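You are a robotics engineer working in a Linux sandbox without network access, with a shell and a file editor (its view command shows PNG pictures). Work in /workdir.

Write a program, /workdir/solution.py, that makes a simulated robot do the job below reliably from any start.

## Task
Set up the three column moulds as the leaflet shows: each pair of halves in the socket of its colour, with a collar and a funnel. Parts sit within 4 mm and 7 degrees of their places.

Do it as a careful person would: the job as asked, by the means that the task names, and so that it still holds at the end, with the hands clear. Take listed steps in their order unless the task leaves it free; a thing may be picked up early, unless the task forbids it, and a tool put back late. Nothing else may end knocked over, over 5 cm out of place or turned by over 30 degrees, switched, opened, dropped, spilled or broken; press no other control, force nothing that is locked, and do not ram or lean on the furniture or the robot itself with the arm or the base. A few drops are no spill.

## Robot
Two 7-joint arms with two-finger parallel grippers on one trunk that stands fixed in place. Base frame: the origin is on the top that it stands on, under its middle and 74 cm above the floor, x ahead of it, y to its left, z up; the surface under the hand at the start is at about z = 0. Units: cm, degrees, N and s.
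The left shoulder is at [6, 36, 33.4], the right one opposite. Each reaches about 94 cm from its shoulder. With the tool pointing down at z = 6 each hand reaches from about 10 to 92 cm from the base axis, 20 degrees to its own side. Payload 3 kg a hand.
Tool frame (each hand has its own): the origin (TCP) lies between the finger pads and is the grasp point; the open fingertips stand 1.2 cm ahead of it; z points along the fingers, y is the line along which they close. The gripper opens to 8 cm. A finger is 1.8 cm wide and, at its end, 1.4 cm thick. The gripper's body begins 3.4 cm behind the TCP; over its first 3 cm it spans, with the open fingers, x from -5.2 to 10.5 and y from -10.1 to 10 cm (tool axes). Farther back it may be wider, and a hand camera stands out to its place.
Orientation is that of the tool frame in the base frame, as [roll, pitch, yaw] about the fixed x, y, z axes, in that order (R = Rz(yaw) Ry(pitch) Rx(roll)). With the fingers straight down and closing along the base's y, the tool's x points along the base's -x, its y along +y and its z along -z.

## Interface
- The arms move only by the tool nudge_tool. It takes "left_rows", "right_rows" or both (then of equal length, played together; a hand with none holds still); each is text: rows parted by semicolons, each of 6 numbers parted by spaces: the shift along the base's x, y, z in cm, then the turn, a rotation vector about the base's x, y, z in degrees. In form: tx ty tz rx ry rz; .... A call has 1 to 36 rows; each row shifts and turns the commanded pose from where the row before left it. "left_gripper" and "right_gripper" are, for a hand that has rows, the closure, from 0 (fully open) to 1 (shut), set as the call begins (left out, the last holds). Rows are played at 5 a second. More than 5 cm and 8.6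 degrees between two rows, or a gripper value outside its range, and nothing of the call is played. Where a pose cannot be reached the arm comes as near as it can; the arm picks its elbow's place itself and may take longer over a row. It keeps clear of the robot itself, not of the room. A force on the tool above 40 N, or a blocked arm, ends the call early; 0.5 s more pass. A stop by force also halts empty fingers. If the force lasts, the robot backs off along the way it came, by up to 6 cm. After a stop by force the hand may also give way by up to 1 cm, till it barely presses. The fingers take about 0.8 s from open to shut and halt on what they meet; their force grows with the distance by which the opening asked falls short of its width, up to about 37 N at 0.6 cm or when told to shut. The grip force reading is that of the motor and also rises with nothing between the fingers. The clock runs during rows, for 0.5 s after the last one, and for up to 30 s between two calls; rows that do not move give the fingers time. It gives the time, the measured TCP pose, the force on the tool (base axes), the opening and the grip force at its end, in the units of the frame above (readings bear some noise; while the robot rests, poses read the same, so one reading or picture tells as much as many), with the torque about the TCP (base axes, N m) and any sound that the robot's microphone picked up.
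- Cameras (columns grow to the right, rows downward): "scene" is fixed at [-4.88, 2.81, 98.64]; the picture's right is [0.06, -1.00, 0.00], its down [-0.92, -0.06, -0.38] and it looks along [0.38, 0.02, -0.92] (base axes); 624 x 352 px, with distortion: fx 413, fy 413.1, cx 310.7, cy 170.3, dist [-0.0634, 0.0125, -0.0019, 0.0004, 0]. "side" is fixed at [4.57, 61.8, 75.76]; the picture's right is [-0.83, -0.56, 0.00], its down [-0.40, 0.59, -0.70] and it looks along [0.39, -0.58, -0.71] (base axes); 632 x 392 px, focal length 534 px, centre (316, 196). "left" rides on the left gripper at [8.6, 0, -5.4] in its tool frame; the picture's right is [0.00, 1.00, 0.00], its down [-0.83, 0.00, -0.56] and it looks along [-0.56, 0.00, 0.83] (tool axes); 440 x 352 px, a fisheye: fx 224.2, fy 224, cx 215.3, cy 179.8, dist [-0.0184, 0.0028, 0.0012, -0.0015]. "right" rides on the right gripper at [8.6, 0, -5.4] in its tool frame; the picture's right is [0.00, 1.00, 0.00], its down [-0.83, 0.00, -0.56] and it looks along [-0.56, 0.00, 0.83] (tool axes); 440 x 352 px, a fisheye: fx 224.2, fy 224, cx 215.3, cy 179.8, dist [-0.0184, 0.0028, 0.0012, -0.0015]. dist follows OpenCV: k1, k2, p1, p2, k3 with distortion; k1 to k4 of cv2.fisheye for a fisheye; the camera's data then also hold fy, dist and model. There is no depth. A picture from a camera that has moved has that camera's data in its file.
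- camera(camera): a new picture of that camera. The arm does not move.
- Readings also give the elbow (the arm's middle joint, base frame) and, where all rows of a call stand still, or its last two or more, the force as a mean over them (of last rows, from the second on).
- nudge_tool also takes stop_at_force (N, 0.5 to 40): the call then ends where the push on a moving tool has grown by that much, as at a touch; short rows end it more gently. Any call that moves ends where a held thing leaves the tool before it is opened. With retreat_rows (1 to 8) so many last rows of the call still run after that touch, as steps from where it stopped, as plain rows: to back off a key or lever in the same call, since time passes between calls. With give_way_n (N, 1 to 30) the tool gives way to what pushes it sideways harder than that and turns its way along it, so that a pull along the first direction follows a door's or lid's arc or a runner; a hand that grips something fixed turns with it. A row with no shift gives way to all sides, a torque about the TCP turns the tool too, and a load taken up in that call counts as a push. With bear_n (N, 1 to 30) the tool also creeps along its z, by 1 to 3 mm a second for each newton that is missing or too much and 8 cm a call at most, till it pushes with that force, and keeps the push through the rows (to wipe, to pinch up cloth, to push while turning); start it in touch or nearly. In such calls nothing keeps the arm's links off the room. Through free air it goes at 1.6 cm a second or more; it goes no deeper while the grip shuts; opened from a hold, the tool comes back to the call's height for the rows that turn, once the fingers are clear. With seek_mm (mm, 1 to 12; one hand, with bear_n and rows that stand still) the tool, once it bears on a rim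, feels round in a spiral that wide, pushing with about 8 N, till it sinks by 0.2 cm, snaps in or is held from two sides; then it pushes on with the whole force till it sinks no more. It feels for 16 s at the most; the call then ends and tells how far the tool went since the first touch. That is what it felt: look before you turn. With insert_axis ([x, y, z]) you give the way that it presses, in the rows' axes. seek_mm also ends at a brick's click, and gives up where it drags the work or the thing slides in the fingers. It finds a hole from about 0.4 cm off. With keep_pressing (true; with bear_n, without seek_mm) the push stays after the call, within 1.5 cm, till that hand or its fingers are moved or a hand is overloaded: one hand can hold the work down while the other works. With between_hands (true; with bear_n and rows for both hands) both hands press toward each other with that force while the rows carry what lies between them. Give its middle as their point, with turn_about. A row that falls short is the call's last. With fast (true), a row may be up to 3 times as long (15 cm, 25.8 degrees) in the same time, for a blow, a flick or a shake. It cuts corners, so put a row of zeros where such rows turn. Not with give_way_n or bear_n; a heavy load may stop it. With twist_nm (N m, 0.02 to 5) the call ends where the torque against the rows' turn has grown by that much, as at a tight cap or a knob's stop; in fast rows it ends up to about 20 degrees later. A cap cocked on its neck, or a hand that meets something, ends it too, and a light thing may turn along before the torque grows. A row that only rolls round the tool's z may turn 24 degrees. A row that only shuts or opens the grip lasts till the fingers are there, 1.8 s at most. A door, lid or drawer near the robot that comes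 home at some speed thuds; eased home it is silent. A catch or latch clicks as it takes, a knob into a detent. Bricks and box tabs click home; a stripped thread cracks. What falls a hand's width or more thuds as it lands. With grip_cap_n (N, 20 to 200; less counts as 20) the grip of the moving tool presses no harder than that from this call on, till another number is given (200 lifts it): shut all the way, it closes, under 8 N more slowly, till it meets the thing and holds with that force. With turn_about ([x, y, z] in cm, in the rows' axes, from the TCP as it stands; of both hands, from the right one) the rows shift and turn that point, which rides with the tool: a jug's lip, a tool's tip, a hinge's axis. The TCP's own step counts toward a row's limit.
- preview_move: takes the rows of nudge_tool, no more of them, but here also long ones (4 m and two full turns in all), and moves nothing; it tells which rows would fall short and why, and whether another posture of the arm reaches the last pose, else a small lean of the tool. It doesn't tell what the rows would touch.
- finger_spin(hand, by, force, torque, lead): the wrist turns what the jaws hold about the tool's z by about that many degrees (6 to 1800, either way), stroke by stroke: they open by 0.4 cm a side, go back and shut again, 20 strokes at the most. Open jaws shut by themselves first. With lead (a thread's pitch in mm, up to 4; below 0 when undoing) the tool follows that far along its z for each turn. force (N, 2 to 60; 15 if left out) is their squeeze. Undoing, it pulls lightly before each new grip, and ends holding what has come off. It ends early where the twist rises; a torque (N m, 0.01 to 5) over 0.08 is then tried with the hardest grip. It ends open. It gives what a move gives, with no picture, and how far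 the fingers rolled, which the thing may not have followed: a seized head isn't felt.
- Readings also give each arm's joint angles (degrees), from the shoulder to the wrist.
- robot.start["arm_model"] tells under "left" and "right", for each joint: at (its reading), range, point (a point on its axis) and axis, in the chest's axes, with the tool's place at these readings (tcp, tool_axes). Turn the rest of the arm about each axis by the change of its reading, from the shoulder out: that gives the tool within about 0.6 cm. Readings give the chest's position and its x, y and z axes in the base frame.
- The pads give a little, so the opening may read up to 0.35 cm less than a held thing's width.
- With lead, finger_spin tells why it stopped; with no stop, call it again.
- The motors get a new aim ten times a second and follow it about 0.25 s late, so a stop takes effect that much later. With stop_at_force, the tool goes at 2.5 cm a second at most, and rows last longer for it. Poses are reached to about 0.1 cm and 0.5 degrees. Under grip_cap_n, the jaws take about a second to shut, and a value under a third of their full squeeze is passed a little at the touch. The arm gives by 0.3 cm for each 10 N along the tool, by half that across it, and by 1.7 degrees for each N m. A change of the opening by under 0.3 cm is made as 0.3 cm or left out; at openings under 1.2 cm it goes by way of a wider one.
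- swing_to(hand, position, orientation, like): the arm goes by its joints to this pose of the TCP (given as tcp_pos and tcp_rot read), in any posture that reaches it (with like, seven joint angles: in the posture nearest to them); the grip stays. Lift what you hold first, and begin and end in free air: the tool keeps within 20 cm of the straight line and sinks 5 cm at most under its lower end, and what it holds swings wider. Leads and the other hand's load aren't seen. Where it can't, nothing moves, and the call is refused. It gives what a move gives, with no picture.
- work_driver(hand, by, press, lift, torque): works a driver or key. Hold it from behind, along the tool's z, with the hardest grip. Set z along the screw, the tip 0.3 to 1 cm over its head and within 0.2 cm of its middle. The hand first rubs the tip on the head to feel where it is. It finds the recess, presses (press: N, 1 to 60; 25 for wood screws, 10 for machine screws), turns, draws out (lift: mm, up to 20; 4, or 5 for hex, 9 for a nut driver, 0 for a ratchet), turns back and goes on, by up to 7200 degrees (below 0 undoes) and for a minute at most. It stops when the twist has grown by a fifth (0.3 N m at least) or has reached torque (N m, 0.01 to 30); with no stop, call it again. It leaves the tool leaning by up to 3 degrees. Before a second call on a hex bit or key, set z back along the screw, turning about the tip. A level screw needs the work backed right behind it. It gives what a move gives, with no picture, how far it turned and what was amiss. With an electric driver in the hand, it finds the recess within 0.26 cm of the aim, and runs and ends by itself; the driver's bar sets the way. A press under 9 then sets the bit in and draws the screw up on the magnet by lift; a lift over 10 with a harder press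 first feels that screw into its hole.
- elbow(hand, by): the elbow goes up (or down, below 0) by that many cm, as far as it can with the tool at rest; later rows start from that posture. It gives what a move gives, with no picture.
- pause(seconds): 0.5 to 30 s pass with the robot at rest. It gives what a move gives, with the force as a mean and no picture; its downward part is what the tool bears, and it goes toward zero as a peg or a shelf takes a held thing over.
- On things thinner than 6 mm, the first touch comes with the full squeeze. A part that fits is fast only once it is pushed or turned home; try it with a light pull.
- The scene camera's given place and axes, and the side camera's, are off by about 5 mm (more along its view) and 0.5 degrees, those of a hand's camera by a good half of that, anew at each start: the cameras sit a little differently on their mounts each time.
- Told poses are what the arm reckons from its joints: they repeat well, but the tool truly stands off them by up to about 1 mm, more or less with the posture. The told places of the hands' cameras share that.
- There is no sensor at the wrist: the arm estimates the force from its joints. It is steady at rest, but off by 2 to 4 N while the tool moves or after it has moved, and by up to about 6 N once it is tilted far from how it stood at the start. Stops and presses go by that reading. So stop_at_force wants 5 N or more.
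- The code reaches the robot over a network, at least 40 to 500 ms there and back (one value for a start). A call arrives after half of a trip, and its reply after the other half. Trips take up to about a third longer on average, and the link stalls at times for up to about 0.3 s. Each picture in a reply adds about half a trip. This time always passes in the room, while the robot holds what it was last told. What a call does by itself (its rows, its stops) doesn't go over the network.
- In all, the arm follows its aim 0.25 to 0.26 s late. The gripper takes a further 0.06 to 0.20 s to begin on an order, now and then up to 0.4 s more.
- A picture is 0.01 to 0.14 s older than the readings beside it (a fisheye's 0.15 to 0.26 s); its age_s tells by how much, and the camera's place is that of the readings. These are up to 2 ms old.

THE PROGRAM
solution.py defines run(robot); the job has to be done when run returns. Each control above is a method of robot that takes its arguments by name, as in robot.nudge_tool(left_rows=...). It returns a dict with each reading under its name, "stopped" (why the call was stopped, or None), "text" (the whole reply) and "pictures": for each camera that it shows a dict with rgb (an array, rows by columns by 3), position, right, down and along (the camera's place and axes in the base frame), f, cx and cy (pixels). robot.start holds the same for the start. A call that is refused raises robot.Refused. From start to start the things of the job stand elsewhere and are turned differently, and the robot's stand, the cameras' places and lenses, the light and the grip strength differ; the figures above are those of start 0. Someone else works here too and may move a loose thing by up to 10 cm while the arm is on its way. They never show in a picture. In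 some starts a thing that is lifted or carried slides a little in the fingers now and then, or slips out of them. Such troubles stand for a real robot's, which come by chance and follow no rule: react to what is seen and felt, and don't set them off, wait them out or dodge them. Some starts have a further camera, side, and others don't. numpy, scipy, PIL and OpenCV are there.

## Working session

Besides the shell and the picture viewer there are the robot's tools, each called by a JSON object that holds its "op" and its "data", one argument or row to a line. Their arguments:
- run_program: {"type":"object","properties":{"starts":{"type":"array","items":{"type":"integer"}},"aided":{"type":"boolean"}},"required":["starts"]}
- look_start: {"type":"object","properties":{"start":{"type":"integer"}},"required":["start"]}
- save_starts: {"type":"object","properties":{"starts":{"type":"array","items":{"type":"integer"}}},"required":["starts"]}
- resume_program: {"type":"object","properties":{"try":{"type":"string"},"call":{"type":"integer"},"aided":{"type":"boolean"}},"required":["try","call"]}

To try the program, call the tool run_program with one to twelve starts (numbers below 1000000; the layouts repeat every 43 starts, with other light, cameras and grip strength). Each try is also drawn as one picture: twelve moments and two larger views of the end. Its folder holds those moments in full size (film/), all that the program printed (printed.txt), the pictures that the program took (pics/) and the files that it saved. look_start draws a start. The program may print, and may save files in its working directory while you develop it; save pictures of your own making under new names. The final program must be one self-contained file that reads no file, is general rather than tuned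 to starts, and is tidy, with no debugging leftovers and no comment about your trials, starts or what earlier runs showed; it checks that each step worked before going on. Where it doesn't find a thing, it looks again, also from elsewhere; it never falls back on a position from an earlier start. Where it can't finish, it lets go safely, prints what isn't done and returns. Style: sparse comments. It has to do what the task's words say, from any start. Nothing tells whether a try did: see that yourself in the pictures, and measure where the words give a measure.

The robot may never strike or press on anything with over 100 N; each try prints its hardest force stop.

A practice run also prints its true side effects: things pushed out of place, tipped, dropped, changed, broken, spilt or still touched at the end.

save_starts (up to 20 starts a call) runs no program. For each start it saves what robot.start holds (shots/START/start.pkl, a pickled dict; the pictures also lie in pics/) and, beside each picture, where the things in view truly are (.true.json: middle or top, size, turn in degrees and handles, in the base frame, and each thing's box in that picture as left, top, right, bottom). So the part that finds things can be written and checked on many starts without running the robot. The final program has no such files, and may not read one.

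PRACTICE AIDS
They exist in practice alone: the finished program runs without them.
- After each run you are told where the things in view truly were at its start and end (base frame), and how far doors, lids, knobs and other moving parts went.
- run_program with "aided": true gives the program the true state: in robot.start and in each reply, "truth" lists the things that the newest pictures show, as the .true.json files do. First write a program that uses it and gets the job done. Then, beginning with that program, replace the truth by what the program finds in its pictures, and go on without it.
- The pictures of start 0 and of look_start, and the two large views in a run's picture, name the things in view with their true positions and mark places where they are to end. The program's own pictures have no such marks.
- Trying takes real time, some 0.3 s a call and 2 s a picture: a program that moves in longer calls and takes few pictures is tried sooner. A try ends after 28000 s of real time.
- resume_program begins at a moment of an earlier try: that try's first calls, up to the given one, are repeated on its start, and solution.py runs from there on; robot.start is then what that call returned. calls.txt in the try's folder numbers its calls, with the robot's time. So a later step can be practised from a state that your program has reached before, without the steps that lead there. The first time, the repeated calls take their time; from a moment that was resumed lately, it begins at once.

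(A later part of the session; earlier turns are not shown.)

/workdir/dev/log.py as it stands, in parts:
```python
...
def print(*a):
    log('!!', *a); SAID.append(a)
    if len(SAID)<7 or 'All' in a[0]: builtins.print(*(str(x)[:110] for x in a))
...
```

View /workdir/runs/040_start356/film.png

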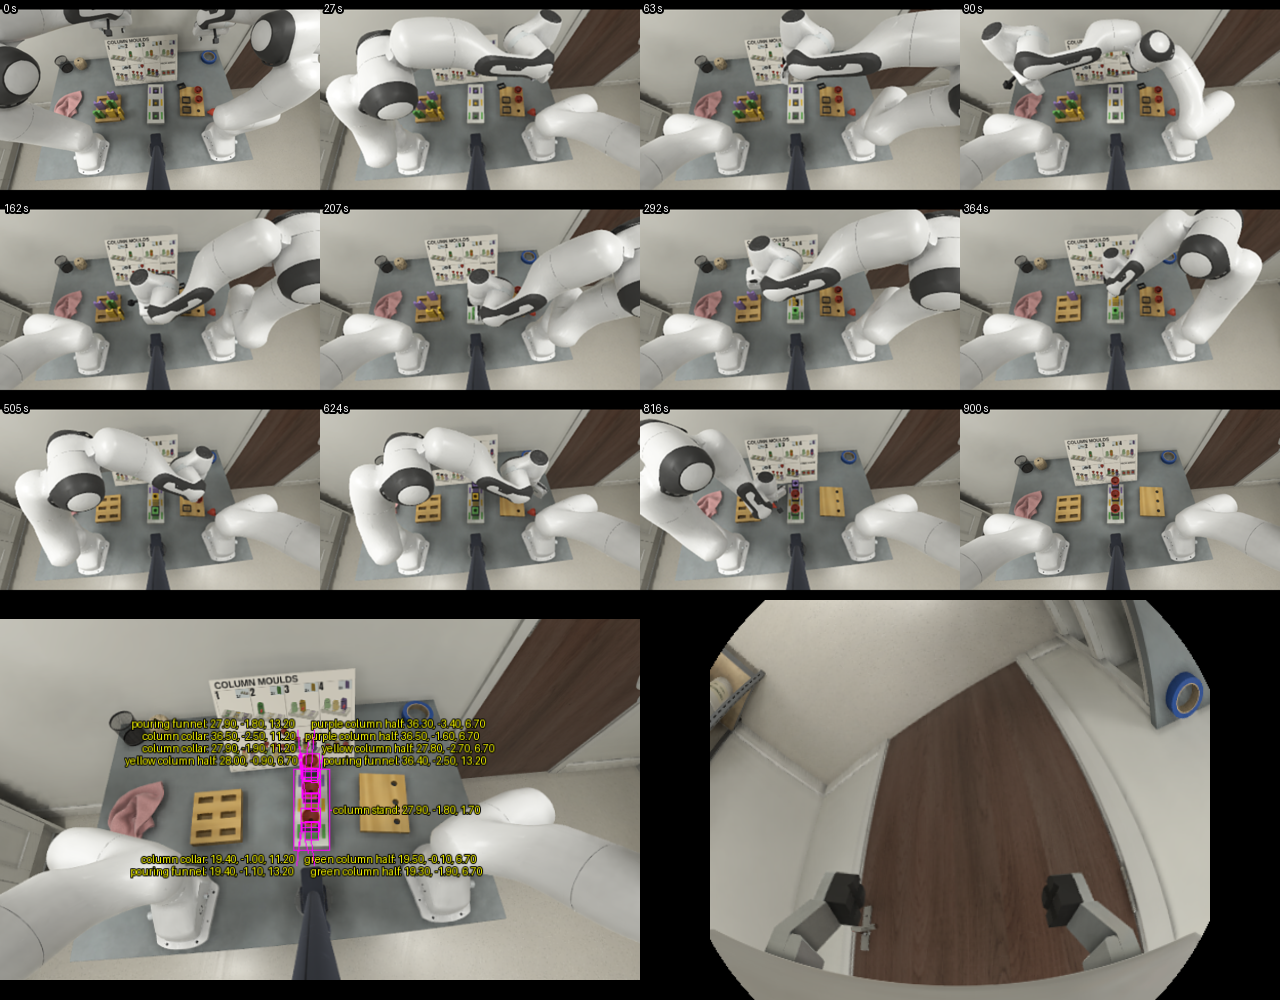

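```bash
cd /workdir && cat src/f_shapes.py src/g_view.py
```

```text
# ---------------------------------------------------------------- what the things look like

# Sample points along the edges, with their directions and the normals of the two faces that meet there.
Edges = namedtuple("Edges", "points tangents first second")
Mesh = namedtuple("Mesh", "quads edges skin skin_normals radius")


def ring(outline, z):
    return np.c_[outline, np.full(len(outline), z)]


def rectangle(x, y, at=(0, 0)):
    return np.array([(-x, -y), (x, -y), (x, y), (-x, y)]) + at


def loft(rings, spacing):
    """Quads between anticlockwise rings that run up the outside, and samples of their edges."""
    V = np.array(rings, float)
    W = np.roll(V, -1, 1)
    quads = np.stack([V[:-1], W[:-1], W[1:], V[1:]], 2)
    N = unit(np.cross(W[1:] - V[:-1], V[1:] - W[:-1]))
    samples = []
    for edges in ((V[1:-1], W[1:-1], N[:-1], N[1:]), (V[:-1], V[1:], np.roll(N, 1, 1), N)):
        for a, b, first, second in zip(*(e.reshape(-1, 3) for e in edges)):
            length = np.linalg.norm(b - a)
            count = max(round(length / spacing), 1)
            if length > 0.15 and first @ second < 0.9995:
                samples += [(a + (b - a) * (i + 0.5) / count, unit(b - a), first, second) for i in range(count)]
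    return quads.reshape(-1, 4, 3), N.reshape(-1, 3), np.array(samples)


def marking(outline, z, spacing):
    """The edges of something that shows on a level face."""
    samples = loft([ring(outline, z - 0.1), ring(outline, z), ring(outline * 0 + outline.mean(0), z)], spacing)[2]
    samples[:, 2] = 0
    return np.zeros((0, 4, 3)), np.zeros((0, 3)), samples


def mesh(*pieces):
    """Joins the pieces, and spreads points evenly over their skin."""
    quads, normals, samples = map(np.concatenate, zip(*pieces))
    area = np.cumsum(np.linalg.norm(np.cross(quads[:, 2] - quads[:, 0], quads[:, 3] - quads[:, 1]), axis=1))
    faces = np.searchsorted(area, np.linspace(0, area[-1], 402)[1:-1])
    u, v = np.random.default_rng(0).uniform(0.15, 0.85, (2, len(faces), 1))
    a, b, c, d = np.swapaxes(quads[faces], 0, 1)
    skin = (a + u * (b - a)) * (1 - v) + (d + u * (c - d)) * v
    return Mesh(quads, Edges(*np.swapaxes(samples, 0, 1)), skin, normals[faces], np.linalg.norm(quads, axis=-1).max())


def block(x, y, low, high, spacing):
    return loft([ring(rectangle(0, 0), low), ring(rectangle(x, y), low), ring(rectangle(x, y), high),
                 ring(rectangle(0, 0), high)], spacing)


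def half_mesh(groove):
    def section(x, back, front=None):
        face = np.array([(-x, 0), *groove, (x, 0)]) - (0, 0.9)
        rear = np.c_[face[::-1, 0], np.full(len(face), back)]
        if front is not None:
            face[:, 1] = front
        return np.vstack([face, rear])

    body, neck, seam = section(2.2, 0.9), section(2, 0.7), section(1.9, 0.62, 0.62)
    return mesh(loft([ring(seam, -5.5), ring(body, -5.5), ring(body, 3.7), ring(neck, 3.7), ring(neck, 5.5),
                      ring(seam, 5.5)], 0.4))


def circle(radius, angles):
    return radius * np.c_[np.cos(np.radians(angles)), np.sin(np.radians(angles))]


def collar_mesh():
    profile = ((0, 0), (0, -0.8), (0.41, -0.8), (0.41, 0.8), (0, 0.8), (0, 0))
    return mesh(loft([ring(rectangle(2.12 + out, 1.72 + out), z) for out, z in profile], 0.35))


FUNNEL_PROFILE = ((0.8, -1.02), (0.5, -2.25), (0.68, -2.25), (0.87, -1), (1.39, -1), (2.28, 0.6), (2.35, 2.25),
                  (2.15, 2.25), (2.15, 0.75), (0.66, -1), (0.8, -1.02))


def funnel_mesh():
    return mesh(loft([ring(circle(r, np.arange(0, 360, 15)), z) for r, z in FUNNEL_PROFILE], 0.4))


def stand_mesh():
    marks = [rectangle(2.425, 2.025, (x, 0)) for x in SOCKET_X.values()]
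    marks += [rectangle(2.2, 0.55, (x, y)) for x in SOCKET_X.values() for y in (-3.65, 3.65)]
    return mesh(block(13, 5, 0, STAND_TOP, 0.8), *(marking(outline, STAND_TOP, 0.8) for outline in marks))


def leaflet_mesh():
    quads, normals, samples = block(21, 0.05, 0, 30, 2)
    R = LEAFLET_FACE[:3, :3].T
    samples = samples @ R
    samples[:, 0] += LEAFLET_FACE[:3, 3]
    return mesh((apply(LEAFLET_FACE, quads), normals @ R, samples))


MESHES = {
    ("half", "green"): half_mesh(circle(1.04, np.linspace(180, 0, 9))),
    ("half", "yellow"): half_mesh([(-1.12, 0), (-0.56, 0.96), (0.56, 0.96), (1.12, 0)]),
    ("half", "purple"): half_mesh([(-1.38, 0), (0, 1.38), (1.38, 0)]),
    ("collar", None): collar_mesh(), ("funnel", None): funnel_mesh(), ("stand", None): stand_mesh(),
    ("rack", None): mesh(block(7.5, 8.5, 0, 2.8, 0.8)), ("tray", None): mesh(block(7.5, 10, 0, 1.6, 0.8)),
    ("leaflet", None): leaflet_mesh(),
}
CUBE = mesh(block(1, 1, -1, 1, 9))


def mesh_heights(part, T):
    heights = apply(T, MESHES[part.kind, part.colour].quads)[..., 2]
    return heights.min(), heights.max()

# ---------------------------------------------------------------- pictures

def sample(image, pixels):
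    """The image at these places, interpolated."""
    flat = pixels.reshape(-1, 2).astype(np.float32)
    padded = np.resize(flat, (len(flat) // 1000 + 1, 1000, 2)) if len(flat) else np.zeros((1, 1, 2), np.float32)
    values = cv2.remap(image, padded, None, cv2.INTER_LINEAR)
    return values.reshape((-1,) + image.shape[2:])[:len(flat)].reshape(pixels.shape[:-1] + image.shape[2:])


def ramp(value, low, high):
    return np.clip((value - low) / (high - low), 0, 1)


def colour_classes(rgb, table_pixels):
    """How much each pixel looks like each material, from 0 to 1."""
    rgb = cv2.GaussianBlur(rgb, (0, 0), 0.6)
    some = rgb[::4, ::4].reshape(-1, 3)
    grey = np.median(some[(some.min(1) > 0.72 * some.max(1)) & (some.min(1) > 0.15)], 0)
    R, G, B = np.moveaxis(rgb * (grey.mean() / grey), 2, 0)
    a, b = (R - G) / (R + G + B + 0.05), (R / 2 + G / 2 - B) / (R + G + B + 0.05)
    value, overexposed = np.max([R, G, B], 0), ramp(rgb[..., 0], 0.92, 0.96)
    plain = sample(np.dstack([value, np.hypot(a, b)]), table_pixels)
    plain = plain[plain[:, 1] < 0.05, 0]
    value = value / (np.median(plain) if len(plain) > 30 else grey.mean())
    classes = {
        "green": ramp(-a, 0.03, 0.08) * ramp(b, 0, 0.04),
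        "yellow": ramp(b - 1.85 * a, 0.027, 0.06) * np.maximum(ramp(a, 0, 0.03), overexposed) * ramp(b, 0.09, 0.13),
        "purple": ramp(a - 0.6 * b, 0.025, 0.06) * ramp(b, 0.06, 0.02) * ramp(a, 0, 0.015),
        "funnel": ramp(a - 0.6 * b, 0.05, 0.1) * ramp(a, 0.11, 0.18)}
    uncoloured = 1 - np.max(list(classes.values()), 0)
    greyish = np.maximum(uncoloured, ramp(value, 0.4, 0.3) * 0.7)
    classes["dark"] = ramp(value, 0.9, 0.5) * greyish
    classes["collar"] = ramp(value, 1.05, 0.75) * greyish
    classes["wood"] = ramp(b, 0.06, 0.1) * ramp(a, 0.015, 0.035) * ramp(value, 0.5, 0.7) * uncoloured
    classes["white"] = ramp(value, 1.12, 1.3) * ramp(np.hypot(a, b), 0.08, 0.05)
    classes["table"] = ramp(np.hypot(a, b), 0.08, 0.055) * ramp(value, 0.45, 0.6) * ramp(value, 1.45, 1.3)
    return {name: image.astype(np.float32) for name, image in classes.items()}


class Eye:
    """Where a hand's camera sits in the tool frame."""

    def __init__(self, picture, tool):
        told = pose(picture["position"])
        told[:3, :3] = Rotation.from_matrix(np.array([picture[a] for a in ("right", "down", "along")]).T).as_matrix()
        self.T = np.linalg.solve(tool, told)


class View:
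    def __init__(self, picture, eye, tool, opening):
        self.eye, self.tool = eye, tool
        self.focal, self.centre = np.array([picture["f"], picture["fy"]]), np.array([picture["cx"], picture["cy"]])
        self.distortion = np.r_[picture["dist"][::-1], 1]
        self.rgb = picture["rgb"].astype(np.float32) / 255
        self.size = np.array(self.rgb.shape[1::-1])
        gripper = placed(tool, finger_boxes(opening) + [box(3.2, 10.2, (-13, -3.4))])
        self.gripper = np.concatenate([apply(frame, CUBE.quads * (half + 0.03)) for frame, half in gripper])
        table = self.project(np.mgrid[12:42:2, -44:45:2, 0:1].reshape(3, -1).T)
        self.likeness = colour_classes(self.rgb, table[self.shows(table)])

    @property
    def camera(self):
        return self.tool @ self.eye.T

    def cover(self, part):
        """Counts a held part as a piece of the gripper."""
        self.gripper = np.concatenate([self.gripper, apply(part.T, MESHES[part.kind, part.colour].quads)])

    def project(self, points):
        camera = self.camera
        local = (points - camera[:3, 3]) @ camera[:3, :3]
        r = np.hypot(local[..., 0], local[..., 1]) + 1e-9
        angle = np.arctan2(r, local[..., 2]).clip(0, 1.3)
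        scale = angle * np.polyval(self.distortion, angle ** 2) / r
        return local[..., :2] * scale[..., None] * self.focal + self.centre

    def shows(self, pixels, border=4):
        inside = ((pixels > border) & (pixels < self.size - 1 - border)).all(-1)
        return inside & (np.linalg.norm(pixels - self.centre, axis=-1) < self.focal[0] - border)

    def hidden(self, points, things):
        """Which of the points lie behind the gripper or behind a face of the things."""
        origin = self.camera[:3, 3]
        rays = points - origin
        lengths = np.linalg.norm(rays, axis=1)
        rays = rays / lengths[:, None]
        groups = [self.gripper]
        for thing in things:
            shape, to = MESHES[thing.kind, thing.colour], thing.T[:3, 3] - origin
            if (np.linalg.norm(np.cross(rays, to), axis=1) < shape.radius).any():
                groups.append(apply(thing.T, shape.quads))
        Q = np.concatenate(groups) - origin
        N = np.cross(Q[:, 2] - Q[:, 0], Q[:, 3] - Q[:, 1])
        offset = (N * Q[:, 0]).sum(1)
        Q, N, offset = (a[offset < -1e-6] for a in (Q, N, offset))
        sides = np.cross(np.roll(Q, -1, 1), Q)
        i, j = np.nonzero((rays @ sides[:, 0].T >= -1e-9) & (rays @ sides[:, 2].T >= -1e-9))
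        hit = (np.einsum("nk,nsk->ns", rays[i], sides[j][:, 1::2]) >= -1e-9).all(1)
        i, j = i[hit], j[hit]
        depth = offset[j] / np.minimum((rays[i] * N[j]).sum(1), -1e-12)
        return np.bincount(i, depth < lengths[i] - 0.12, len(points)) > 0


def facing(edges, origins):
    """For cameras at origins (thing's axes): which edge points are on the outline, and which on a crease."""
    first, second = (origins @ N.T - (edges.points * N).sum(1) for N in (edges.first, edges.second))
    flat = ~edges.first.any(1)
    outline = ((first > 0) != (second > 0)) & ~flat
    crease = ((first > 0) | flat) & (second > 0) & ((edges.first * edges.second).sum(1) < 0.88)
    return outline, crease


Trace = namedtuple("Trace", "points pixels normals outline weight")


def trace(view, thing, things):
    """The edge points of the thing that the view shows, with their normals in the picture, pointing outward."""
    edges = MESHES[thing.kind, thing.colour].edges
    outline, crease = facing(edges, np.linalg.solve(thing.T, view.camera[:, 3])[:3])
    points = apply(thing.T, edges.points)
    pixels = view.project(points)
    keep = np.flatnonzero((outline | crease) & view.shows(pixels))
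    keep = keep[~view.hidden(points[keep], [thing] + [t for t in things if t is not thing])]
    along, out = (view.project(points[keep] + 0.01 * v[keep] @ thing.T[:3, :3].T) - pixels[keep]
                  for v in (edges.tangents, edges.first + edges.second))
    normals = unit(along)[:, ::-1] * (1, -1)
    normals *= np.where((normals * out).sum(1) < 0, -1, 1)[:, None]
    weight = np.minimum(np.linalg.norm(along, axis=1) * 20, 1)
    return Trace(edges.points[keep], pixels[keep], normals, outline[keep], weight)
```

```bash
cd /workdir && cat src/h_fit.py src/i_search.py
```

```text
# ---------------------------------------------------------------- fitting shapes to pictures

FREE, RESTING, UPRIGHT = (1, 1, 1, 15, 15, 15), (1, 1, 0.02, 0.15, 0.15, 4), (1, 1, 0.01, 0.01, 0.01, 4)


def find_edges(view, thing, seen, radius):
    """How far along each normal the picture's edge lies, and how much to trust it."""
    steps = np.arange(-radius - 2.5, radius + 2.6, 0.5)
    across = seen.pixels[:, None] + steps[:, None] * seen.normals[:, None]
    beside = (seen.normals[:, ::-1] * (1, -1))[:, None]
    profile = sample(view.rgb, np.stack([across - beside, across, across + beside])).mean(0)
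    slope = np.linalg.norm(profile[:, 5:-1] - profile[:, 1:-5] + profile[:, 4:-2] - profile[:, 2:-4], axis=2)
    before, peak, after = slope[:, :-2], slope[:, 1:-1], slope[:, 2:]
    trust = np.clip((peak - 0.035) / 0.1, 0, 1) * (peak >= before) * (peak > after)
    if thing.kind in EXTENT:
        likeness = sample(view.likeness[thing.colour or thing.kind], across)
        trust *= np.maximum(likeness[:, :-8], likeness[:, 2:-6]).clip(0.7 * bool(thing.seat))
    best = (trust * peak ** 0.5 * np.exp(-(steps[4:-4] / (radius + 0.5)) ** 2)).argmax(1)
    before, peak, after, trust = (a[np.arange(len(best)), best] for a in (before, peak, after, trust))
    curvature = np.minimum(before - 2 * peak + after, -1e-9)
    return steps[4:-4][best] + 0.25 * np.clip((before - after) / curvature, -1, 1), trust


def fit(thing, views, others, spread, radii=(4, 2.5, 1.5, 1.5), axes=np.eye(3), eye=None):
    """Moves the thing, and the eye if one is given, so that its edges lie on those in the views.

    spread: how far off its pose may be, as three shifts and three turns along the axes.
    """
    start, eye_start = thing.T, eye.T if eye else None
    basis = np.kron(np.eye(2), axes)
    prior = np.zeros((12, 12))
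    prior[:6, :6] = basis @ np.diag(np.power(spread, -2.0)) @ basis.T
    prior[6:, 6:] = np.eye(6) * (4 if eye else 1e9)
    for radius in radii if views else ():
        rows, misses, weights = [], [], []
        for view in views:
            seen = trace(view, thing, others)
            miss, trust = find_edges(view, thing, seen, radius)
            points = apply(thing.T, seen.points)
            flow = view.project(points[:, None] + 0.01 * np.eye(3)) - seen.pixels[:, None]
            pull = (flow @ seen.normals[..., None])[..., 0] * 100
            turn = [np.radians(np.cross(points - T[:3, 3], pull)) for T in (thing.T, view.camera)]
            rows.append(np.c_[pull, turn[0], -pull @ view.tool[:3, :3], -turn[1] @ view.tool[:3, :3]])
            misses.append(miss)
            weights.append(trust * seen.weight * np.where(seen.outline | (thing.kind == "stand"), 1, 0.5))
        J, miss, weight = map(np.concatenate, (rows, misses, weights))
        drift = np.concatenate([*difference(start, thing.T), *(difference(eye_start, eye.T) if eye else [np.zeros(6)])])
        step = np.zeros(12)
        for scale in radius * np.array([1, 0.6, 0.4, 0.3]):
            w = weight / (1 + ((miss - J @ step) / scale) ** 2) ** 2 / max(radius / 2, 1) ** 2
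            step = np.linalg.solve(J.T @ (J * w[:, None]) + prior, J.T @ (w * miss) - prior @ drift)
        thing.T = displaced(thing.T, step[:3], step[3:6])
        if eye:
            eye.T = displaced(eye.T, step[6:9], step[9:])


def agreement(thing, views, others):
    """The share of the thing's edges that the views bear out, and how many edge points that rests on."""
    hits, total = 0, 1e-6
    for view in views:
        seen = trace(view, thing, others)
        miss, trust = find_edges(view, thing, seen, 1.5)
        weight = seen.weight * np.where(seen.outline | (thing.kind == "stand"), 1, 0.4)
        hits, total = hits + weight @ (trust * np.exp(-(miss / 1.1) ** 2)), total + weight.sum()
    return hits / (total + 5), total


def presence(part, views, others):
    """The share of the part's skin that shows in its colour, deep shade counting less; 0.5 if none of it shows."""
    shape, hits, total = MESHES[part.kind, part.colour], 2, 4
    points, normals = apply(part.T, shape.skin), shape.skin_normals @ part.T[:3, :3].T
    for view in views:
        shown = points[((unit(view.camera[:3, 3] - points) * normals).sum(1) > 0.25) & view.shows(view.project(points))]
        shown = shown[~view.hidden(shown, [part] + [t for t in others if t is not part])]
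        own, dark = (sample(view.likeness[name], view.project(shown)) for name in (part.colour or part.kind, "dark"))
        hits, total = hits + own.sum(), total + np.maximum(own, 1 - 0.7 * dark).sum()
    return hits / total


def calibrate(eye, stand, views, others, rng):
    """Finds how a camera really sits, from its views of the stand from far and near; gives their agreement."""
    told, seen, results = eye.T, stand.T, []
    for attempt in range(80):
        doubt = min(attempt, 1)
        eye.T = displaced(told, rng.normal(0, 0.4 * doubt, 3))
        stand.T = displaced(seen, rng.normal(0, 0.5 * doubt, 3) * (1, 1, 0))
        for radii in ((10, 8, 6, 4), (4, 3, 2, 1.5, 1.5)):
            fit(stand, views, others, UPRIGHT, radii, eye=eye)
        results.append((agreement(stand, views, others)[0], eye.T, stand.T))
        if results[-1][0] > 0.82:
            break
    score, eye.T, stand.T = max(results, key=lambda result: result[0])
    return score

# ---------------------------------------------------------------- searching the table

CELL = 0.4
GRID_LOW, GRID_SIZE = np.array([4, -58, 0.2]), (170, 290, 42)
PART_COUNT = {**{("half", colour): 2 for colour in COLOURS}, ("collar", None): 3, ("funnel", None): 3}
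HOLDERS = {"half": ("rack", "stand"), "collar": (), "funnel": ("tray", "half")}
REST_HEIGHTS = {"half": {"table": 5.5, "rack": 6.3, "stand": SEAT_HEIGHT["half"]},
                "collar": {"table": 0.8, "tray": 2.4, "stand": SEAT_HEIGHT["collar"]},
                "funnel": {"table": 2.25, "tray": 2.6, "stand": SEAT_HEIGHT["funnel"]}}


def evidence(views, names):
    """For each material, how surely the views together put it in each cell of the space over the table."""
    cells = np.indices(GRID_SIZE, np.float32).reshape(3, -1).T * CELL + GRID_LOW.astype(np.float32)
    sums, weights = np.zeros((2, len(names), len(cells)), np.float32)
    for view in views:
        free = np.ones(view.rgb.shape[:2], np.float32)
        for quad in view.project(view.gripper):
            cv2.fillConvexPoly(free, np.rint(quad).astype(np.int32), 0)
        free = cv2.erode(free, np.ones((9, 9)))
        coloured = np.max([view.likeness[name] for name in COLOURS + ("funnel",)], 0)
        distance = np.linalg.norm(cells - view.camera[:3, 3].astype(np.float32), axis=1)
        for near in np.array_split(np.flatnonzero(distance < 58), 20):
            pixels = view.project(cells[near])
            shown = view.shows(pixels)
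            near, (column, row) = near[shown], np.rint(pixels[shown]).astype(int).T
            weight = free[row, column] * (30 / np.maximum(distance[near], 25)) ** 2
            for k, name in enumerate(names):
                own = view.likeness[name][row, column]
                sums[k, near] += weight * own
                weights[k, near] += weight * (1 - 0.6 * np.maximum(coloured[row, column] - own, 0))
    return {name: (total / (weight + 0.15)) ** 2 for name, total, weight in zip(names, sums, weights)}


def cell_offsets(points):
    return np.rint(points / CELL).astype(np.int32) @ np.array([GRID_SIZE[1] * GRID_SIZE[2], GRID_SIZE[2], 1], np.int32)


def cell_places(index):
    return np.stack(np.unravel_index(index, GRID_SIZE), -1) * CELL + GRID_LOW


def summed(volume, offsets, anchors):
    return sum(volume.take(offset + anchors, mode="clip") for offset in offsets)


def around(x, y, z):
    return np.vstack([grid((-x, x), np.linspace(-y, y, 7)[1:-1], z), grid(np.linspace(-x, x, 7)[1:-1], (-y, y), z)])


# Rack and tray look the same from both ends, and the leaflet faces the robot.
FIXTURE_YAWS = {"stand": (0, 360), "rack": (0, 180), "tray": (0, 180), "leaflet": (-130, -48)}
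# Where a fixture shows which material: (material, weight, points).
SIGNS = {
    "stand": [(colour, 1, grid(x + np.array([-1.4, 0, 1.4]), (-3.65, 3.65), 3.3)) for colour, x in SOCKET_X.items()]
             + [("white", 1, grid((-12, -4.25, 4.25, 12), (-4, -2, 0, 2, 4), 3.3)),
                ("white", -1, around(14.2, 6.2, 3.3))],
    "rack": [("wood", 1, around(6.7, 7.7, 2.6)), ("wood", 0.5, grid((-4, 0, 4), (-2.8, 2.8), 2.6)),
             ("wood", -1, around(8.5, 9.5, 2.6))],
    "tray": [("wood", 1, around(6.8, 9.3, 1.4)), ("wood", 0.5, grid(0, (-7, -3.3, 0, 3.3, 7), 1.4)),
             ("wood", -1, around(8.5, 11, 1.4))],
    "leaflet": [("white", 1, apply(LEAFLET_FACE, grid(np.linspace(-20, 20, 15), 0, (0.9, 6, 12)))),
                ("white", 1, apply(LEAFLET_FACE, grid((-20, 20), 0, np.arange(1, 13, 2)))),
                ("white", -1, apply(LEAFLET_FACE, grid((-22.5, 22.5), 0, np.arange(1, 9, 2)))),
                ("white", -1, grid(np.linspace(-20, 20, 15), -11, 0.2))],
}


def sign_score(thing, views):
    """How well the views show the fixture's materials where they belong."""
    score = 0
    for name, weight, points in SIGNS[thing.kind]:
        pixels = [view.project(apply(thing.T, points)) for view in views]
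        values = [sample(view.likeness[name], at[view.shows(at)]) for view, at in zip(views, pixels)]
        score += weight * np.concatenate(values + [[0]]).mean()
    return score


def find_fixture(kind, found, views, others):
    """The fixture, where it agrees best with the views."""
    anchors = cell_offsets(grid(np.arange(0, GRID_SIZE[0], 2), np.arange(0, GRID_SIZE[1], 2), 0) * CELL)
    turns = spin("z", np.arange(*FIXTURE_YAWS[kind], 4))
    scores = np.zeros((len(turns), len(anchors)), np.float32)
    for name, weight, points in SIGNS[kind]:
        for score, offsets in zip(scores, cell_offsets(apply(turns, points) - (0, 0, GRID_LOW[2]))):
            score += weight * summed(found[name], offsets, anchors) / len(points)
    places = cell_places(anchors) * (1, 1, 0)
    scores[:, point_gap(places, solids_of(t for t in others if t.kind not in EXTENT)) < 3] = -9
    starts = []
    for turn, anchor in zip(*np.unravel_index(np.argsort(-scores, axis=None)[:300], scores.shape)):
        T = pose(places[anchor]) @ turns[turn]
        if len(starts) < 5 and all(np.dot(apart(T, other), (1, 0.1)) > 3 for other in starts):
            starts.append(T)
    tried = [Thing(kind, None, T) for T in starts]
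    for thing in tried:
        fit(thing, views, others, UPRIGHT, (8, 6, 4, 3, 2))
        thing.score = agreement(thing, views, others)[0]
    return max(tried, key=lambda thing: thing.score + sign_score(thing, views))


def orientations(step, most, rolls):
    """Poses whose z axes lean by up to most degrees, about step apart, each with these rolls."""
    leans = [spin("z", a) @ spin("y", lean) for lean in np.arange(0, most + 1, step)
             for a in np.linspace(0, 360, max(round(360 / step * np.sin(np.radians(lean))), 1), endpoint=False)]
    return (np.array(leans)[:, None] @ spin("z", np.asarray(rolls, float))).reshape(-1, 4, 4)


# The search poses of a part, points in its material (the first is the anchor) and points just outside it.
Probe = namedtuple("Probe", "turns inside outside twins")
PROBES = {
    "half": Probe(orientations(11.25, 90, np.arange(0, 180, 15)),
                  np.vstack([[(0, 0, 0)], grid((-1.7, 1.7), 0, (5.1, -5.1, 2)),
                             grid((-1.7, 1.7), (-0.5, 0.5), (-3, 0, 4.8))]),
                  np.vstack([grid((-2.9, 2.9), 0, (-4, 0, 3, 5)), grid((-1.3, 1.3), (-1.6, 1.6), (-4, 0, 3, 5)),
                             grid((-1.5, 0, 1.5), 0, (-6.3, 6.3))]),
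                  pose(turn=[(0, 0, 0), (0, 0, 180), (180, 0, 0), (0, 180, 0)])),
    "collar": Probe(orientations(15, 90, np.arange(0, 360, 10)),
                    np.vstack([[(0, 1.92, 0.4)], grid((-2.3, 2.3), (-1.9, 1.9), 0.4), [(0, -1.92, 0.4)],
                               around(2.32, 1.92, (-0.4, 0.5))]),
                    np.vstack([around(3.3, 2.9, 0.6), around(2.3, 1.9, 1.8)[::2], around(1, 0.6, 0.8)[::5]]),
                    np.eye(4)[None]),
    "funnel": Probe(orientations(15, 180, [0]),
                    np.vstack([[(0, 0, 0)], ring(circle(2.1, np.r_[0:360:90]), 1.9), [(0, 0, -1.9), (0, 0, -1.2)],
                               ring(circle(2.1, np.r_[45:360:90]), 1.9), ring(circle(1.1, np.r_[0:360:90]), -0.3)]),
                    np.vstack([ring(circle(r, np.r_[0:360:45]), z)
                               for r, z in ((3.1, 1.8), (2.3, -0.8), (1.5, -2), (2, 3))]),
                    np.eye(4)[None]),
}


def likely_poses(kind, found, vague, count):
    """Distinct poses in which a part fills the cells found for its material and leaves those round it empty."""
    turns, inside, outside, twins = PROBES[kind]
    contrast = found - uniform_filter(found.reshape(GRID_SIZE), (15, 15, 1)).ravel()
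    anchors = np.flatnonzero(contrast > 0.15)
    anchors = anchors[np.argsort(-contrast[anchors])[:8000]].astype(np.int32)
    within, without = (cell_offsets(apply(turns, points - inside[0])) for points in (inside, outside))
    filled = np.maximum(found, vague)
    rough = np.zeros((len(turns), len(anchors)), np.float32)
    for row, ins, outs in zip(rough, within[:, :7], without[:, ::len(outside) // 5]):
        row += summed(filled, ins, anchors) - summed(found, outs, anchors)
    turn, anchor = np.nonzero(rough > max(1, np.percentile(rough[::5, ::3], 96) if rough.size else 0))
    anchor = anchors[anchor]
    score = (summed(filled, (column[turn] for column in within.T), anchor) / len(inside)
             - summed(found, (column[turn] for column in without.T), anchor) / len(outside)
             + 0.1 * (turns[turn, 2, 2] > 0.999))
    order = np.argsort(-score)[:60000]
    poses = pose(cell_places(anchor[order])) @ turns[turn[order]] @ pose(-inside[0])
    poses = poses[(poses[:, 2, :3] @ inside.T).min(1) + poses[:, 2, 3] > -0.2]
    chosen, nearby = [], np.zeros(len(poses))
    while len(poses) and len(chosen) * len(twins) < count:
        best = poses[0].copy()
        chosen.append(best)
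        distance = np.linalg.norm(poses[:, :3, 3] - best[:3, 3], axis=1)
        alike = np.einsum("nij,ij->nj", poses[:, :3, :3], best[:3, :3])
        alike = alike[:, 2] > 0.85 if kind == "funnel" else np.abs(alike).min(1) > 0.93
        nearby += distance < 2.5
        keep = ~(alike & (distance < 1.1)) & (nearby * len(twins) < 10)
        poses, nearby = poses[keep], nearby[keep]
    return [T @ twin for T in chosen for twin in twins]


def best_views(views, point, count, within=np.inf):
    def distance(view):
        return np.linalg.norm(view.camera[:3, 3] - point)

    shown = [view for view in views if view.shows(view.project(point), 14) and not view.hidden(point[None], [])[0]]
    return sorted((view for view in shown if distance(view) < within), key=distance)[:count]


def overlap(first, second):
    return box_gap(first.solids(), second.solids()) < -0.35 and apart(first.T, second.T)[0] < 8


def cells_in(boxes):
    filled = np.zeros(GRID_SIZE, bool)
    for frame, half in boxes:
        corners = (apply(frame, CORNERS * half) - GRID_LOW) / CELL
        low, high = np.clip([corners.min(0), corners.max(0) + 1], 0, GRID_SIZE).astype(int)
        places = (np.moveaxis(np.indices(high - low), 0, -1) + low) * CELL + GRID_LOW
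        filled[tuple(map(slice, low, high))] |= point_gap(places, [(frame, half)]) == 0
    return filled.ravel()


def best_fit(part, starts, views, others, radii=(4, 3, 2, 1.5), spread=FREE, axes=np.eye(3)):
    """Fits the part from each start and keeps the best; in doubt, the upright or the first."""
    results = []
    firm = [TABLE] + solids_of(t for t in others if t.kind not in (*EXTENT, *HOLDERS[part.kind]))
    for part.T in starts:
        fit(part, views, others, spread, radii, axes)
        score = agreement(part, views, others)[0] - (box_gap(part.solids(), firm) < -0.6)
        results.append((score + 0.05 * (part.T[2, 2] > 0.98) + 0.02 * (not results), score, part.T))
    _, part.score, part.T = max(results, key=lambda result: result[0])


def polish(part, views, others):
    """Tries the part's look-alike poses, and poses a little way off, for a better fit."""
    best_fit(part, part.T @ PROBES[part.kind].twins, views, others)
    nudges = np.vstack([np.eye(3), -np.eye(3)])
    for _ in range(3):
        before = part.score
        starts = [*displaced(part.T, 0.5 * nudges), *displaced(part.T, (0, 0, 0), 14 * nudges)]
        best_fit(part, [part.T] + starts, views, others)
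        if part.score < before + 0.02:
            break


def settle(part, views, others, *earlier):
    """Sets the part level on what it stands on, if the views bear that out about as well as its free pose."""
    levels, results = REST_HEIGHTS[part.kind], [(part.score - 0.12, part.score, part.T)]
    starts = [(T, 0.8) for T in (part.T, *earlier)]
    if part.kind == "half" and part.T[2, 2] < 0:
        starts += [(part.T @ other_way_up, 1.5) for other_way_up in PROBES["half"].twins[2:]]
    for T, most in starts:
        under = [t.kind for t in others if t.kind in levels and point_gap(T[:3, 3] * (1, 1, 0), t.solids()) < 0.05]
        drop = T[2, 3] - levels[(under + ["table"])[0]]
        if lean_of(T) < 11 and abs(drop) < most:
            part.T = raised(levelled(T), -drop)
            fit(part, views, others, RESTING, (6, 4, 2.5, 1.5, 1.5))
            score = agreement(part, views, others)[0]
            results.append((score - 0.05 * (part.kind == "half" and T[2, 2] < 0), score, part.T))
    _, part.score, part.T = max(results, key=lambda result: result[0])


def find_parts(kind, colour, wanted, found, views, others):
    """The likeliest further parts of one sort, the surest first."""
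    def apart_from_all(part):
        return not any(overlap(part, other) for other in parts + others if other.kind in EXTENT)

    vague = np.float32(0.4) * cells_in(solids_of(t for t in others if t.kind in HOLDERS[kind]))
    found = found * ~cells_in(solids_of(others) + FEET)
    tried, parts = [], []
    for T in likely_poses(kind, found, vague, 20 * wanted + 30):
        near = best_views(views, T[:3, 3], 4)
        if len(near) > 1:
            tried.append(Thing(kind, colour, T))
            best_fit(tried[-1], [T], near, others, (4, 3, 2))
    for part in sorted(tried, key=lambda part: -part.score):
        if len(parts) <= wanted and part.score > 0.2 and apart_from_all(part):
            near = best_views(views, part.T[:3, 3], 5)
            polish(part, near, others + parts)
            settle(part, near, others + parts)
            afloat = box_gap(part.solids(), [TABLE] + solids_of(others + parts)) > 0.6
            part.score -= 0.15 * afloat + max(0.75 - presence(part, near, others + parts), 0)
            if apart_from_all(part):
                parts.append(part)
    return sorted(parts, key=lambda part: -part.score)
```

```bash
cd /workdir && python - <<'E'
import secrets,random
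r=random.SystemRandom()
L=list(range(43)); r.shuffle(L)
S=[43*r.randrange(500,23000)+l for l in L]
open('tmp/final_starts.txt','w').write(repr(S)); print(S); print(L)
E
cmp solution.py tmp/final_v2.py && echo same
```

```text
[745049, 202920, 658537, 607915, 202541, 95747, 980676, 689191, 82674, 614512, 558116, 896669, 539053, 922359, 279508, 878533, 812323, 28446, 677825, 528246, 328326, 70126, 104239, 732866, 67709, 256134, 813494, 703869, 122680, 352956, 169133, 649512, 558824, 321782, 45629, 143485, 702291, 793947, 36704, 922286, 941044, 194751, 858020]
[31, 3, 35, 24, 11, 29, 18, 30, 28, 42, 19, 33, 5, 9, 8, 0, 10, 23, 16, 34, 21, 36, 7, 17, 27, 26, 20, 2, 1, 12, 14, 40, 39, 13, 6, 37, 15, 38, 25, 22, 32, 4, 41]
same
```

{"op": "run_program", "data": {
  "starts": [745049,202920,658537,607915,202541,95747],
  "aided": false
}}

```text
start 745049: the program ran to its end; ended at 813 s after 500 calls; force stops 0; side effects: none; picture: runs/041_start745049/film.png
truly, at the start (base frame, cm): column stand middle [25.7, -0.6, 1.7], turned 83.0 degrees; green column half middle [26.9, 31.1, 6.3], turned -90.0 degrees; green column half middle [32.5, 23.9, 6.3], turned -90.0 degrees; column collar middle [23.2, -19.9, 2.4], turned 7.0 degrees; pouring funnel middle [26.7, -27.8, 2.6], turned 92.0 degrees; yellow column half middle [26.9, 23.9, 6.3], turned 90.0 degrees; yellow column half middle [38.1, 31.1, 6.3], turned -90.0 degrees; column collar middle [33.2, -19.0, 2.4], turned -140.0 degrees; pouring funnel middle [33.3, -27.7, 2.6], turned 92.0 degrees; purple column half middle [32.5, 31.1, 6.3], turned 90.0 degrees; purple column half middle [38.1, 23.9, 6.3], turned 90.0 degrees; column collar middle [40.4, -18.1, 2.4], turned -88.0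 degrees; pouring funnel middle [39.9, -27.5, 2.6], turned 92.0 degrees; column mould leaflet middle [57.0, 1.6, 13.3], turned -96.0 degrees; ball of twine middle [68.0, 49.0, 3.5], turned 120.0 degrees; masking tape middle [66.5, -44.0, 1.3], turned 90.0 degrees
truly, at the end (base frame, cm): column stand middle [25.7, -0.6, 1.7], turned 83.0 degrees; green column half middle [25.6, -9.2, 6.7], turned -97.0 degrees; green column half middle [23.8, -9.0, 6.7], turned 83.0 degrees; column collar middle [26.7, 7.8, 11.2], turned 84.0 degrees; pouring funnel middle [26.7, 7.7, 13.2], turned 84.0 degrees; yellow column half middle [24.8, -0.5, 6.7], turned 83.0 degrees; yellow column half middle [26.7, -0.7, 6.7], turned -97.0 degrees; column collar middle [25.8, -0.6, 11.2], turned -97.0 degrees; pouring funnel middle [24.8, -9.1, 13.2], turned 101.0 degrees; purple column half middle [27.6, 7.7, 6.7], turned -97.0 degrees; purple column half middle [25.8, 7.9, 6.7], turned 83.0 degrees; column collar middle [24.7, -9.0, 11.2], turned -97.0 degrees; pouring funnel middle [25.7, -0.7, 13.2], turned 93.0 degrees
All three moulds are set up.

start 202920: the program ran to its end; ended at 749 s after 487 calls; force stops 0; side effects: none; picture: runs/041_start202920/film.png
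truly, at the start (base frame, cm): column stand middle [31.4, 12.8, 1.7], turned 21.0 degrees; green column half middle [26.9, 36.1, 6.3], turned -90.0 degrees; green column half middle [32.5, 28.9, 6.3], turned -90.0 degrees; column collar middle [22.8, -15.6, 2.1], turned -178.0 degrees; pouring funnel middle [26.9, -22.3, 2.6], turned 90.0 degrees; yellow column half middle [26.9, 28.9, 6.3], turned 90.0 degrees; yellow column half middle [38.1, 36.1, 6.3], turned -90.0 degrees; column collar middle [32.0, -12.4, 2.4], turned 44.0 degrees; pouring funnel middle [33.5, -22.3, 2.6], turned 90.0 degrees; purple column half middle [32.5, 36.1, 6.3], turned 90.0 degrees; purple column half middle [38.1, 28.9, 6.3], turned 90.0 degrees; column collar middle [42.9, -15.5, 2.4], turned -109.0 degrees; pouring funnel middle [40.6, -27.7, 2.3], turned 17.0 degrees; column mould leaflet middle [57.9, 11.6, 13.3], turned -91.0 degrees; ball of twine middle [68.0, 54.0, 3.5], turned 120.0 degrees; shell holder middle [32.5, 32.5, 1.4], turned -90.0 degrees
truly, at the end (base frame, cm): column stand middle [31.4, 12.8, 1.7], turned 21.0 degrees; green column half middle [23.8, 9.0, 6.7], turned -159.0 degrees; green column half middle [23.2, 10.7, 6.7], turned 21.0 degrees; column collar middle [39.3, 15.9, 11.2], turned -160.0 degrees; pouring funnel middle [39.3, 15.8, 13.2], turned 80.0 degrees; yellow column half middle [31.0, 13.7, 6.7], turned 21.0 degrees; yellow column half middle [31.7, 12.0, 6.7], turned -159.0 degrees; column collar middle [31.4, 13.0, 11.2], turned 21.0 degrees; pouring funnel middle [23.5, 9.8, 13.2], turned 82.0 degrees; purple column half middle [39.0, 16.7, 6.7], turned 21.0 degrees; purple column half middle [39.7, 15.1, 6.7], turned -159.0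 degrees; column collar middle [23.4, 9.8, 11.2], turned -160.0 degrees; pouring funnel middle [31.3, 12.9, 13.2], turned 10.0 degrees
All three moulds are set up.

start 658537: the program ran to its end; ended at 953 s after 594 calls; force stops 0; side effects: none; picture: runs/041_start658537/film.png
truly, at the start (base frame, cm): column stand middle [25.6, 1.9, 1.7], turned 112.0 degrees; green column half middle [16.9, 31.1, 6.3], turned -90.0 degrees; green column half middle [22.5, 23.9, 6.3], turned -90.0 degrees; column collar middle [16.9, -19.9, 2.4], turned -90.0 degrees; pouring funnel middle [16.9, -27.3, 2.6], turned 90.0 degrees; yellow column half middle [16.9, 23.9, 6.3], turned 90.0 degrees; yellow column half middle [28.1, 31.1, 6.3], turned -90.0 degrees; column collar middle [23.5, -19.9, 2.4], turned -90.0 degrees; pouring funnel middle [23.5, -27.3, 2.6], turned 90.0 degrees; purple column half middle [22.5, 31.1, 6.3], turned 90.0 degrees; purple column half middle [28.1, 23.9, 6.3], turned 90.0 degrees; column collar middle [33.6, -16.8, 1.9], turned -162.0 degrees; pouring funnel middle [30.1, -27.3, 2.6], turned 90.0 degrees; masking tape middle [56.5, -44.0, 1.3], turned 90.0 degrees; column mould leaflet middle [47.5, 2.0, 13.3], turned -90.0 degrees; shell holder middle [22.5, 27.5, 1.4], turned -90.0 degrees
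truly, at the end (base frame, cm): column stand middle [25.6, 1.9, 1.7], turned 112.0 degrees; green column half middle [27.9, -6.4, 6.7], turned 112.0 degrees; green column half middle [29.6, -5.7, 6.7], turned -68.0 degrees; column collar middle [22.4, 9.7, 11.2], turned 112.0 degrees; pouring funnel middle [22.4, 9.7, 13.2], turned 53.0 degrees; yellow column half middle [26.5, 2.2, 6.7], turned -68.0 degrees; yellow column half middle [24.8, 1.5, 6.7], turned 112.0 degrees; column collar middle [28.7, -6.1, 11.2], turned -69.0 degrees; pouring funnel middle [25.7, 1.8, 13.2], turned 76.0 degrees; purple column half middle [21.5, 9.4, 6.7], turned 112.0 degrees; purple column half middle [23.2, 10.1, 6.7], turned -68.0 degrees; column collar middle [25.6, 1.9, 11.2], turned -69.0 degrees; pouring funnel middle [28.7, -6.0, 13.2], turned 86.0 degrees
Setback: the yellow half is not seen where it was put
All three moulds are set up.

start 607915: the program ran to its end; ended at 851 s after 512 calls; force stops 0; side effects: none; picture: runs/041_start607915/film.png
truly, at the start (base frame, cm): column stand middle [30.3, -5.6, 1.7], turned -22.0 degrees; green column half middle [26.9, 26.1, 6.3], turned -90.0 degrees; green column half middle [32.5, 18.9, 6.3], turned -90.0 degrees; column collar middle [25.5, -23.0, 2.4], turned 17.0 degrees; pouring funnel middle [26.9, -32.3, 2.6], turned 90.0 degrees; yellow column half middle [26.9, 18.9, 6.3], turned 90.0 degrees; yellow column half middle [42.0, 23.9, 5.5], turned 89.0 degrees; column collar middle [33.5, -24.9, 2.4], turned -90.0 degrees; pouring funnel middle [33.5, -32.3, 2.6], turned 90.0 degrees; purple column half middle [32.5, 26.1, 6.3], turned 90.0 degrees; purple column half middle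 [38.1, 18.9, 6.3], turned 90.0 degrees; column collar middle [40.1, -24.9, 2.4], turned -90.0 degrees; pouring funnel middle [40.1, -32.3, 2.6], turned 90.0 degrees; column mould leaflet middle [57.1, -4.7, 13.3], turned -86.0 degrees; masking tape middle [66.5, -49.0, 1.3], turned 90.0 degrees; ball of twine middle [68.0, 44.0, 3.5], turned 120.0 degrees
truly, at the end (base frame, cm): column stand middle [30.3, -5.7, 1.7], turned -23.0 degrees; green column half middle [22.8, -1.5, 6.7], turned -23.0 degrees; green column half middle [22.1, -3.2, 6.7], turned 157.0 degrees; column collar middle [38.1, -9.0, 11.2], turned -23.0 degrees; pouring funnel middle [38.1, -9.1, 13.2], turned 95.0 degrees; yellow column half middle [30.6, -4.9, 6.7], turned -23.0 degrees; yellow column half middle [29.9, -6.6, 6.7], turned 157.0 degrees; column collar middle [30.3, -5.8, 11.2], turned -23.0 degrees; pouring funnel middle [22.5, -2.4, 13.2], turned 110.0 degrees; purple column half middle [38.4, -8.2, 6.7], turned -23.0 degrees; purple column half middle [37.8, -9.8, 6.7], turned 157.0 degrees; column collar middle [22.5, -2.3, 11.2], turned -23.0 degrees; pouring funnel middle [30.3, -5.8, 13.2], turned 98.0 degrees
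All three moulds are set up.

start 202541: the program ran to its end; ended at 905 s after 531 calls; force stops 0; side effects: none; picture: runs/041_start202541/film.png
truly, at the start (base frame, cm): column stand middle [26.2, -8.2, 1.7], turned -174.0 degrees; green column half middle [26.9, 26.1, 6.3], turned -90.0 degrees; green column half middle [32.5, 18.9, 6.3], turned -90.0 degrees; column collar middle [26.9, -24.4, 2.4], turned -89.0 degrees; pouring funnel middle [27.0, -31.8, 2.6], turned 91.0 degrees; yellow column half middle [26.9, 18.9, 6.3], turned 90.0 degrees; yellow column half middle [38.1, 26.1, 6.3], turned -90.0 degrees; column collar middle [33.5, -24.2, 2.4], turned -89.0 degrees; pouring funnel middle [33.6, -31.6, 2.6], turned 91.0 degrees; purple column half middle [32.5, 26.1, 6.3], turned 90.0 degrees; purple column half middle [38.1, 18.9, 6.3], turned 90.0 degrees; column collar middle [40.1, -24.1, 2.4], turned -89.0 degrees; pouring funnel middle [40.2, -31.5, 2.6], turned 91.0 degrees; column mould leaflet middle [57.4, -6.1, 13.3], turned -95.0 degrees; funnel holder middle [33.5, -27.8, 0.8], turned -89.0 degrees; shell holder middle [32.5, 22.5, 1.4], turned -90.0 degrees
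truly, at the end (base frame, cm): column stand middle [26.2, -8.3, 1.7], turned -174.0 degrees; green column half middle [34.8, -8.3, 6.7], turned -174.0 degrees; green column half middle [34.6, -6.5, 6.7], turned 6.0 degrees; column collar middle [26.3, -8.2, 11.2], turned -174.0 degrees; pouring funnel middle [17.7, -9.2, 13.2], turned 96.0 degrees; yellow column half middle [26.3, -9.2, 6.7], turned -174.0 degrees; yellow column half middle [26.2, -7.4, 6.7], turned 6.0 degrees; column collar middle [34.7, -7.5, 11.2], turned -174.0 degrees; pouring funnel middle [34.7, -7.5, 13.2], turned 106.0 degrees; purple column half middle [17.9, -10.0, 6.7], turned -174.0 degrees; purple column half middle [17.7, -8.2, 6.7], turned 6.0 degrees; column collar middle [17.7, -9.1, 11.2], turned -174.0 degrees; pouring funnel middle [26.3, -8.3, 13.2], turned 93.0 degrees
All three moulds are set up.

start 95747: the program ran to its end; ended at 765 s after 488 calls; force stops 0; side effects: none; picture: runs/041_start95747/film.png
truly, at the start (base frame, cm): column stand middle [27.4, 3.6, 1.7], turned 113.0 degrees; green column half middle [26.9, 31.1, 6.3], turned -90.0 degrees; green column half middle [32.5, 23.9, 6.3], turned -90.0 degrees; column collar middle [23.9, -18.2, 2.4], turned -51.0 degrees; pouring funnel middle [26.7, -25.9, 2.6], turned 91.0 degrees; yellow column half middle [26.9, 23.9, 6.3], turned 90.0 degrees; yellow column half middle [38.1, 31.1, 6.3], turned -90.0 degrees; column collar middle [33.2, -18.4, 2.4], turned -89.0 degrees; pouring funnel middle [33.3, -25.8, 2.6], turned 91.0 degrees; purple column half middle [32.5, 31.1, 6.3], turned 90.0 degrees; purple column half middle [38.1, 23.9, 6.3], turned 90.0 degrees; column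 collar middle [43.0, -17.6, 2.4], turned 29.0 degrees; pouring funnel middle [39.9, -25.7, 2.6], turned 91.0 degrees; column mould leaflet middle [57.5, 2.0, 13.3], turned -90.0 degrees; ball of twine middle [68.0, 49.0, 3.5], turned 120.0 degrees; pen pot middle [67.5, 60.0, 4.9], turned 90.0 degrees
truly, at the end (base frame, cm): column stand middle [27.4, 3.6, 1.7], turned 113.0 degrees; green column half middle [31.6, -3.8, 6.7], turned -66.0 degrees; green column half middle [29.9, -4.5, 6.7], turned 113.0 degrees; column collar middle [27.4, 3.6, 11.2], turned -67.0 degrees; pouring funnel middle [24.0, 11.4, 13.2], turned 65.0 degrees; yellow column half middle [26.5, 3.2, 6.7], turned 114.0 degrees; yellow column half middle [28.2, 3.9, 6.7], turned -66.0 degrees; column collar middle [24.0, 11.3, 11.2], turned -67.0 degrees; pouring funnel middle [27.4, 3.5, 13.2], turned 92.0 degrees; purple column half middle [24.8, 11.7, 6.7], turned -66.0 degrees; purple column half middle [23.2, 11.0, 6.7], turned 114.0 degrees; column collar middle [30.8, -4.2, 11.2], turned 113.0 degrees; pouring funnel middle [30.8, -4.2, 13.2], turned 81.0 degrees
All three moulds are set up.
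```

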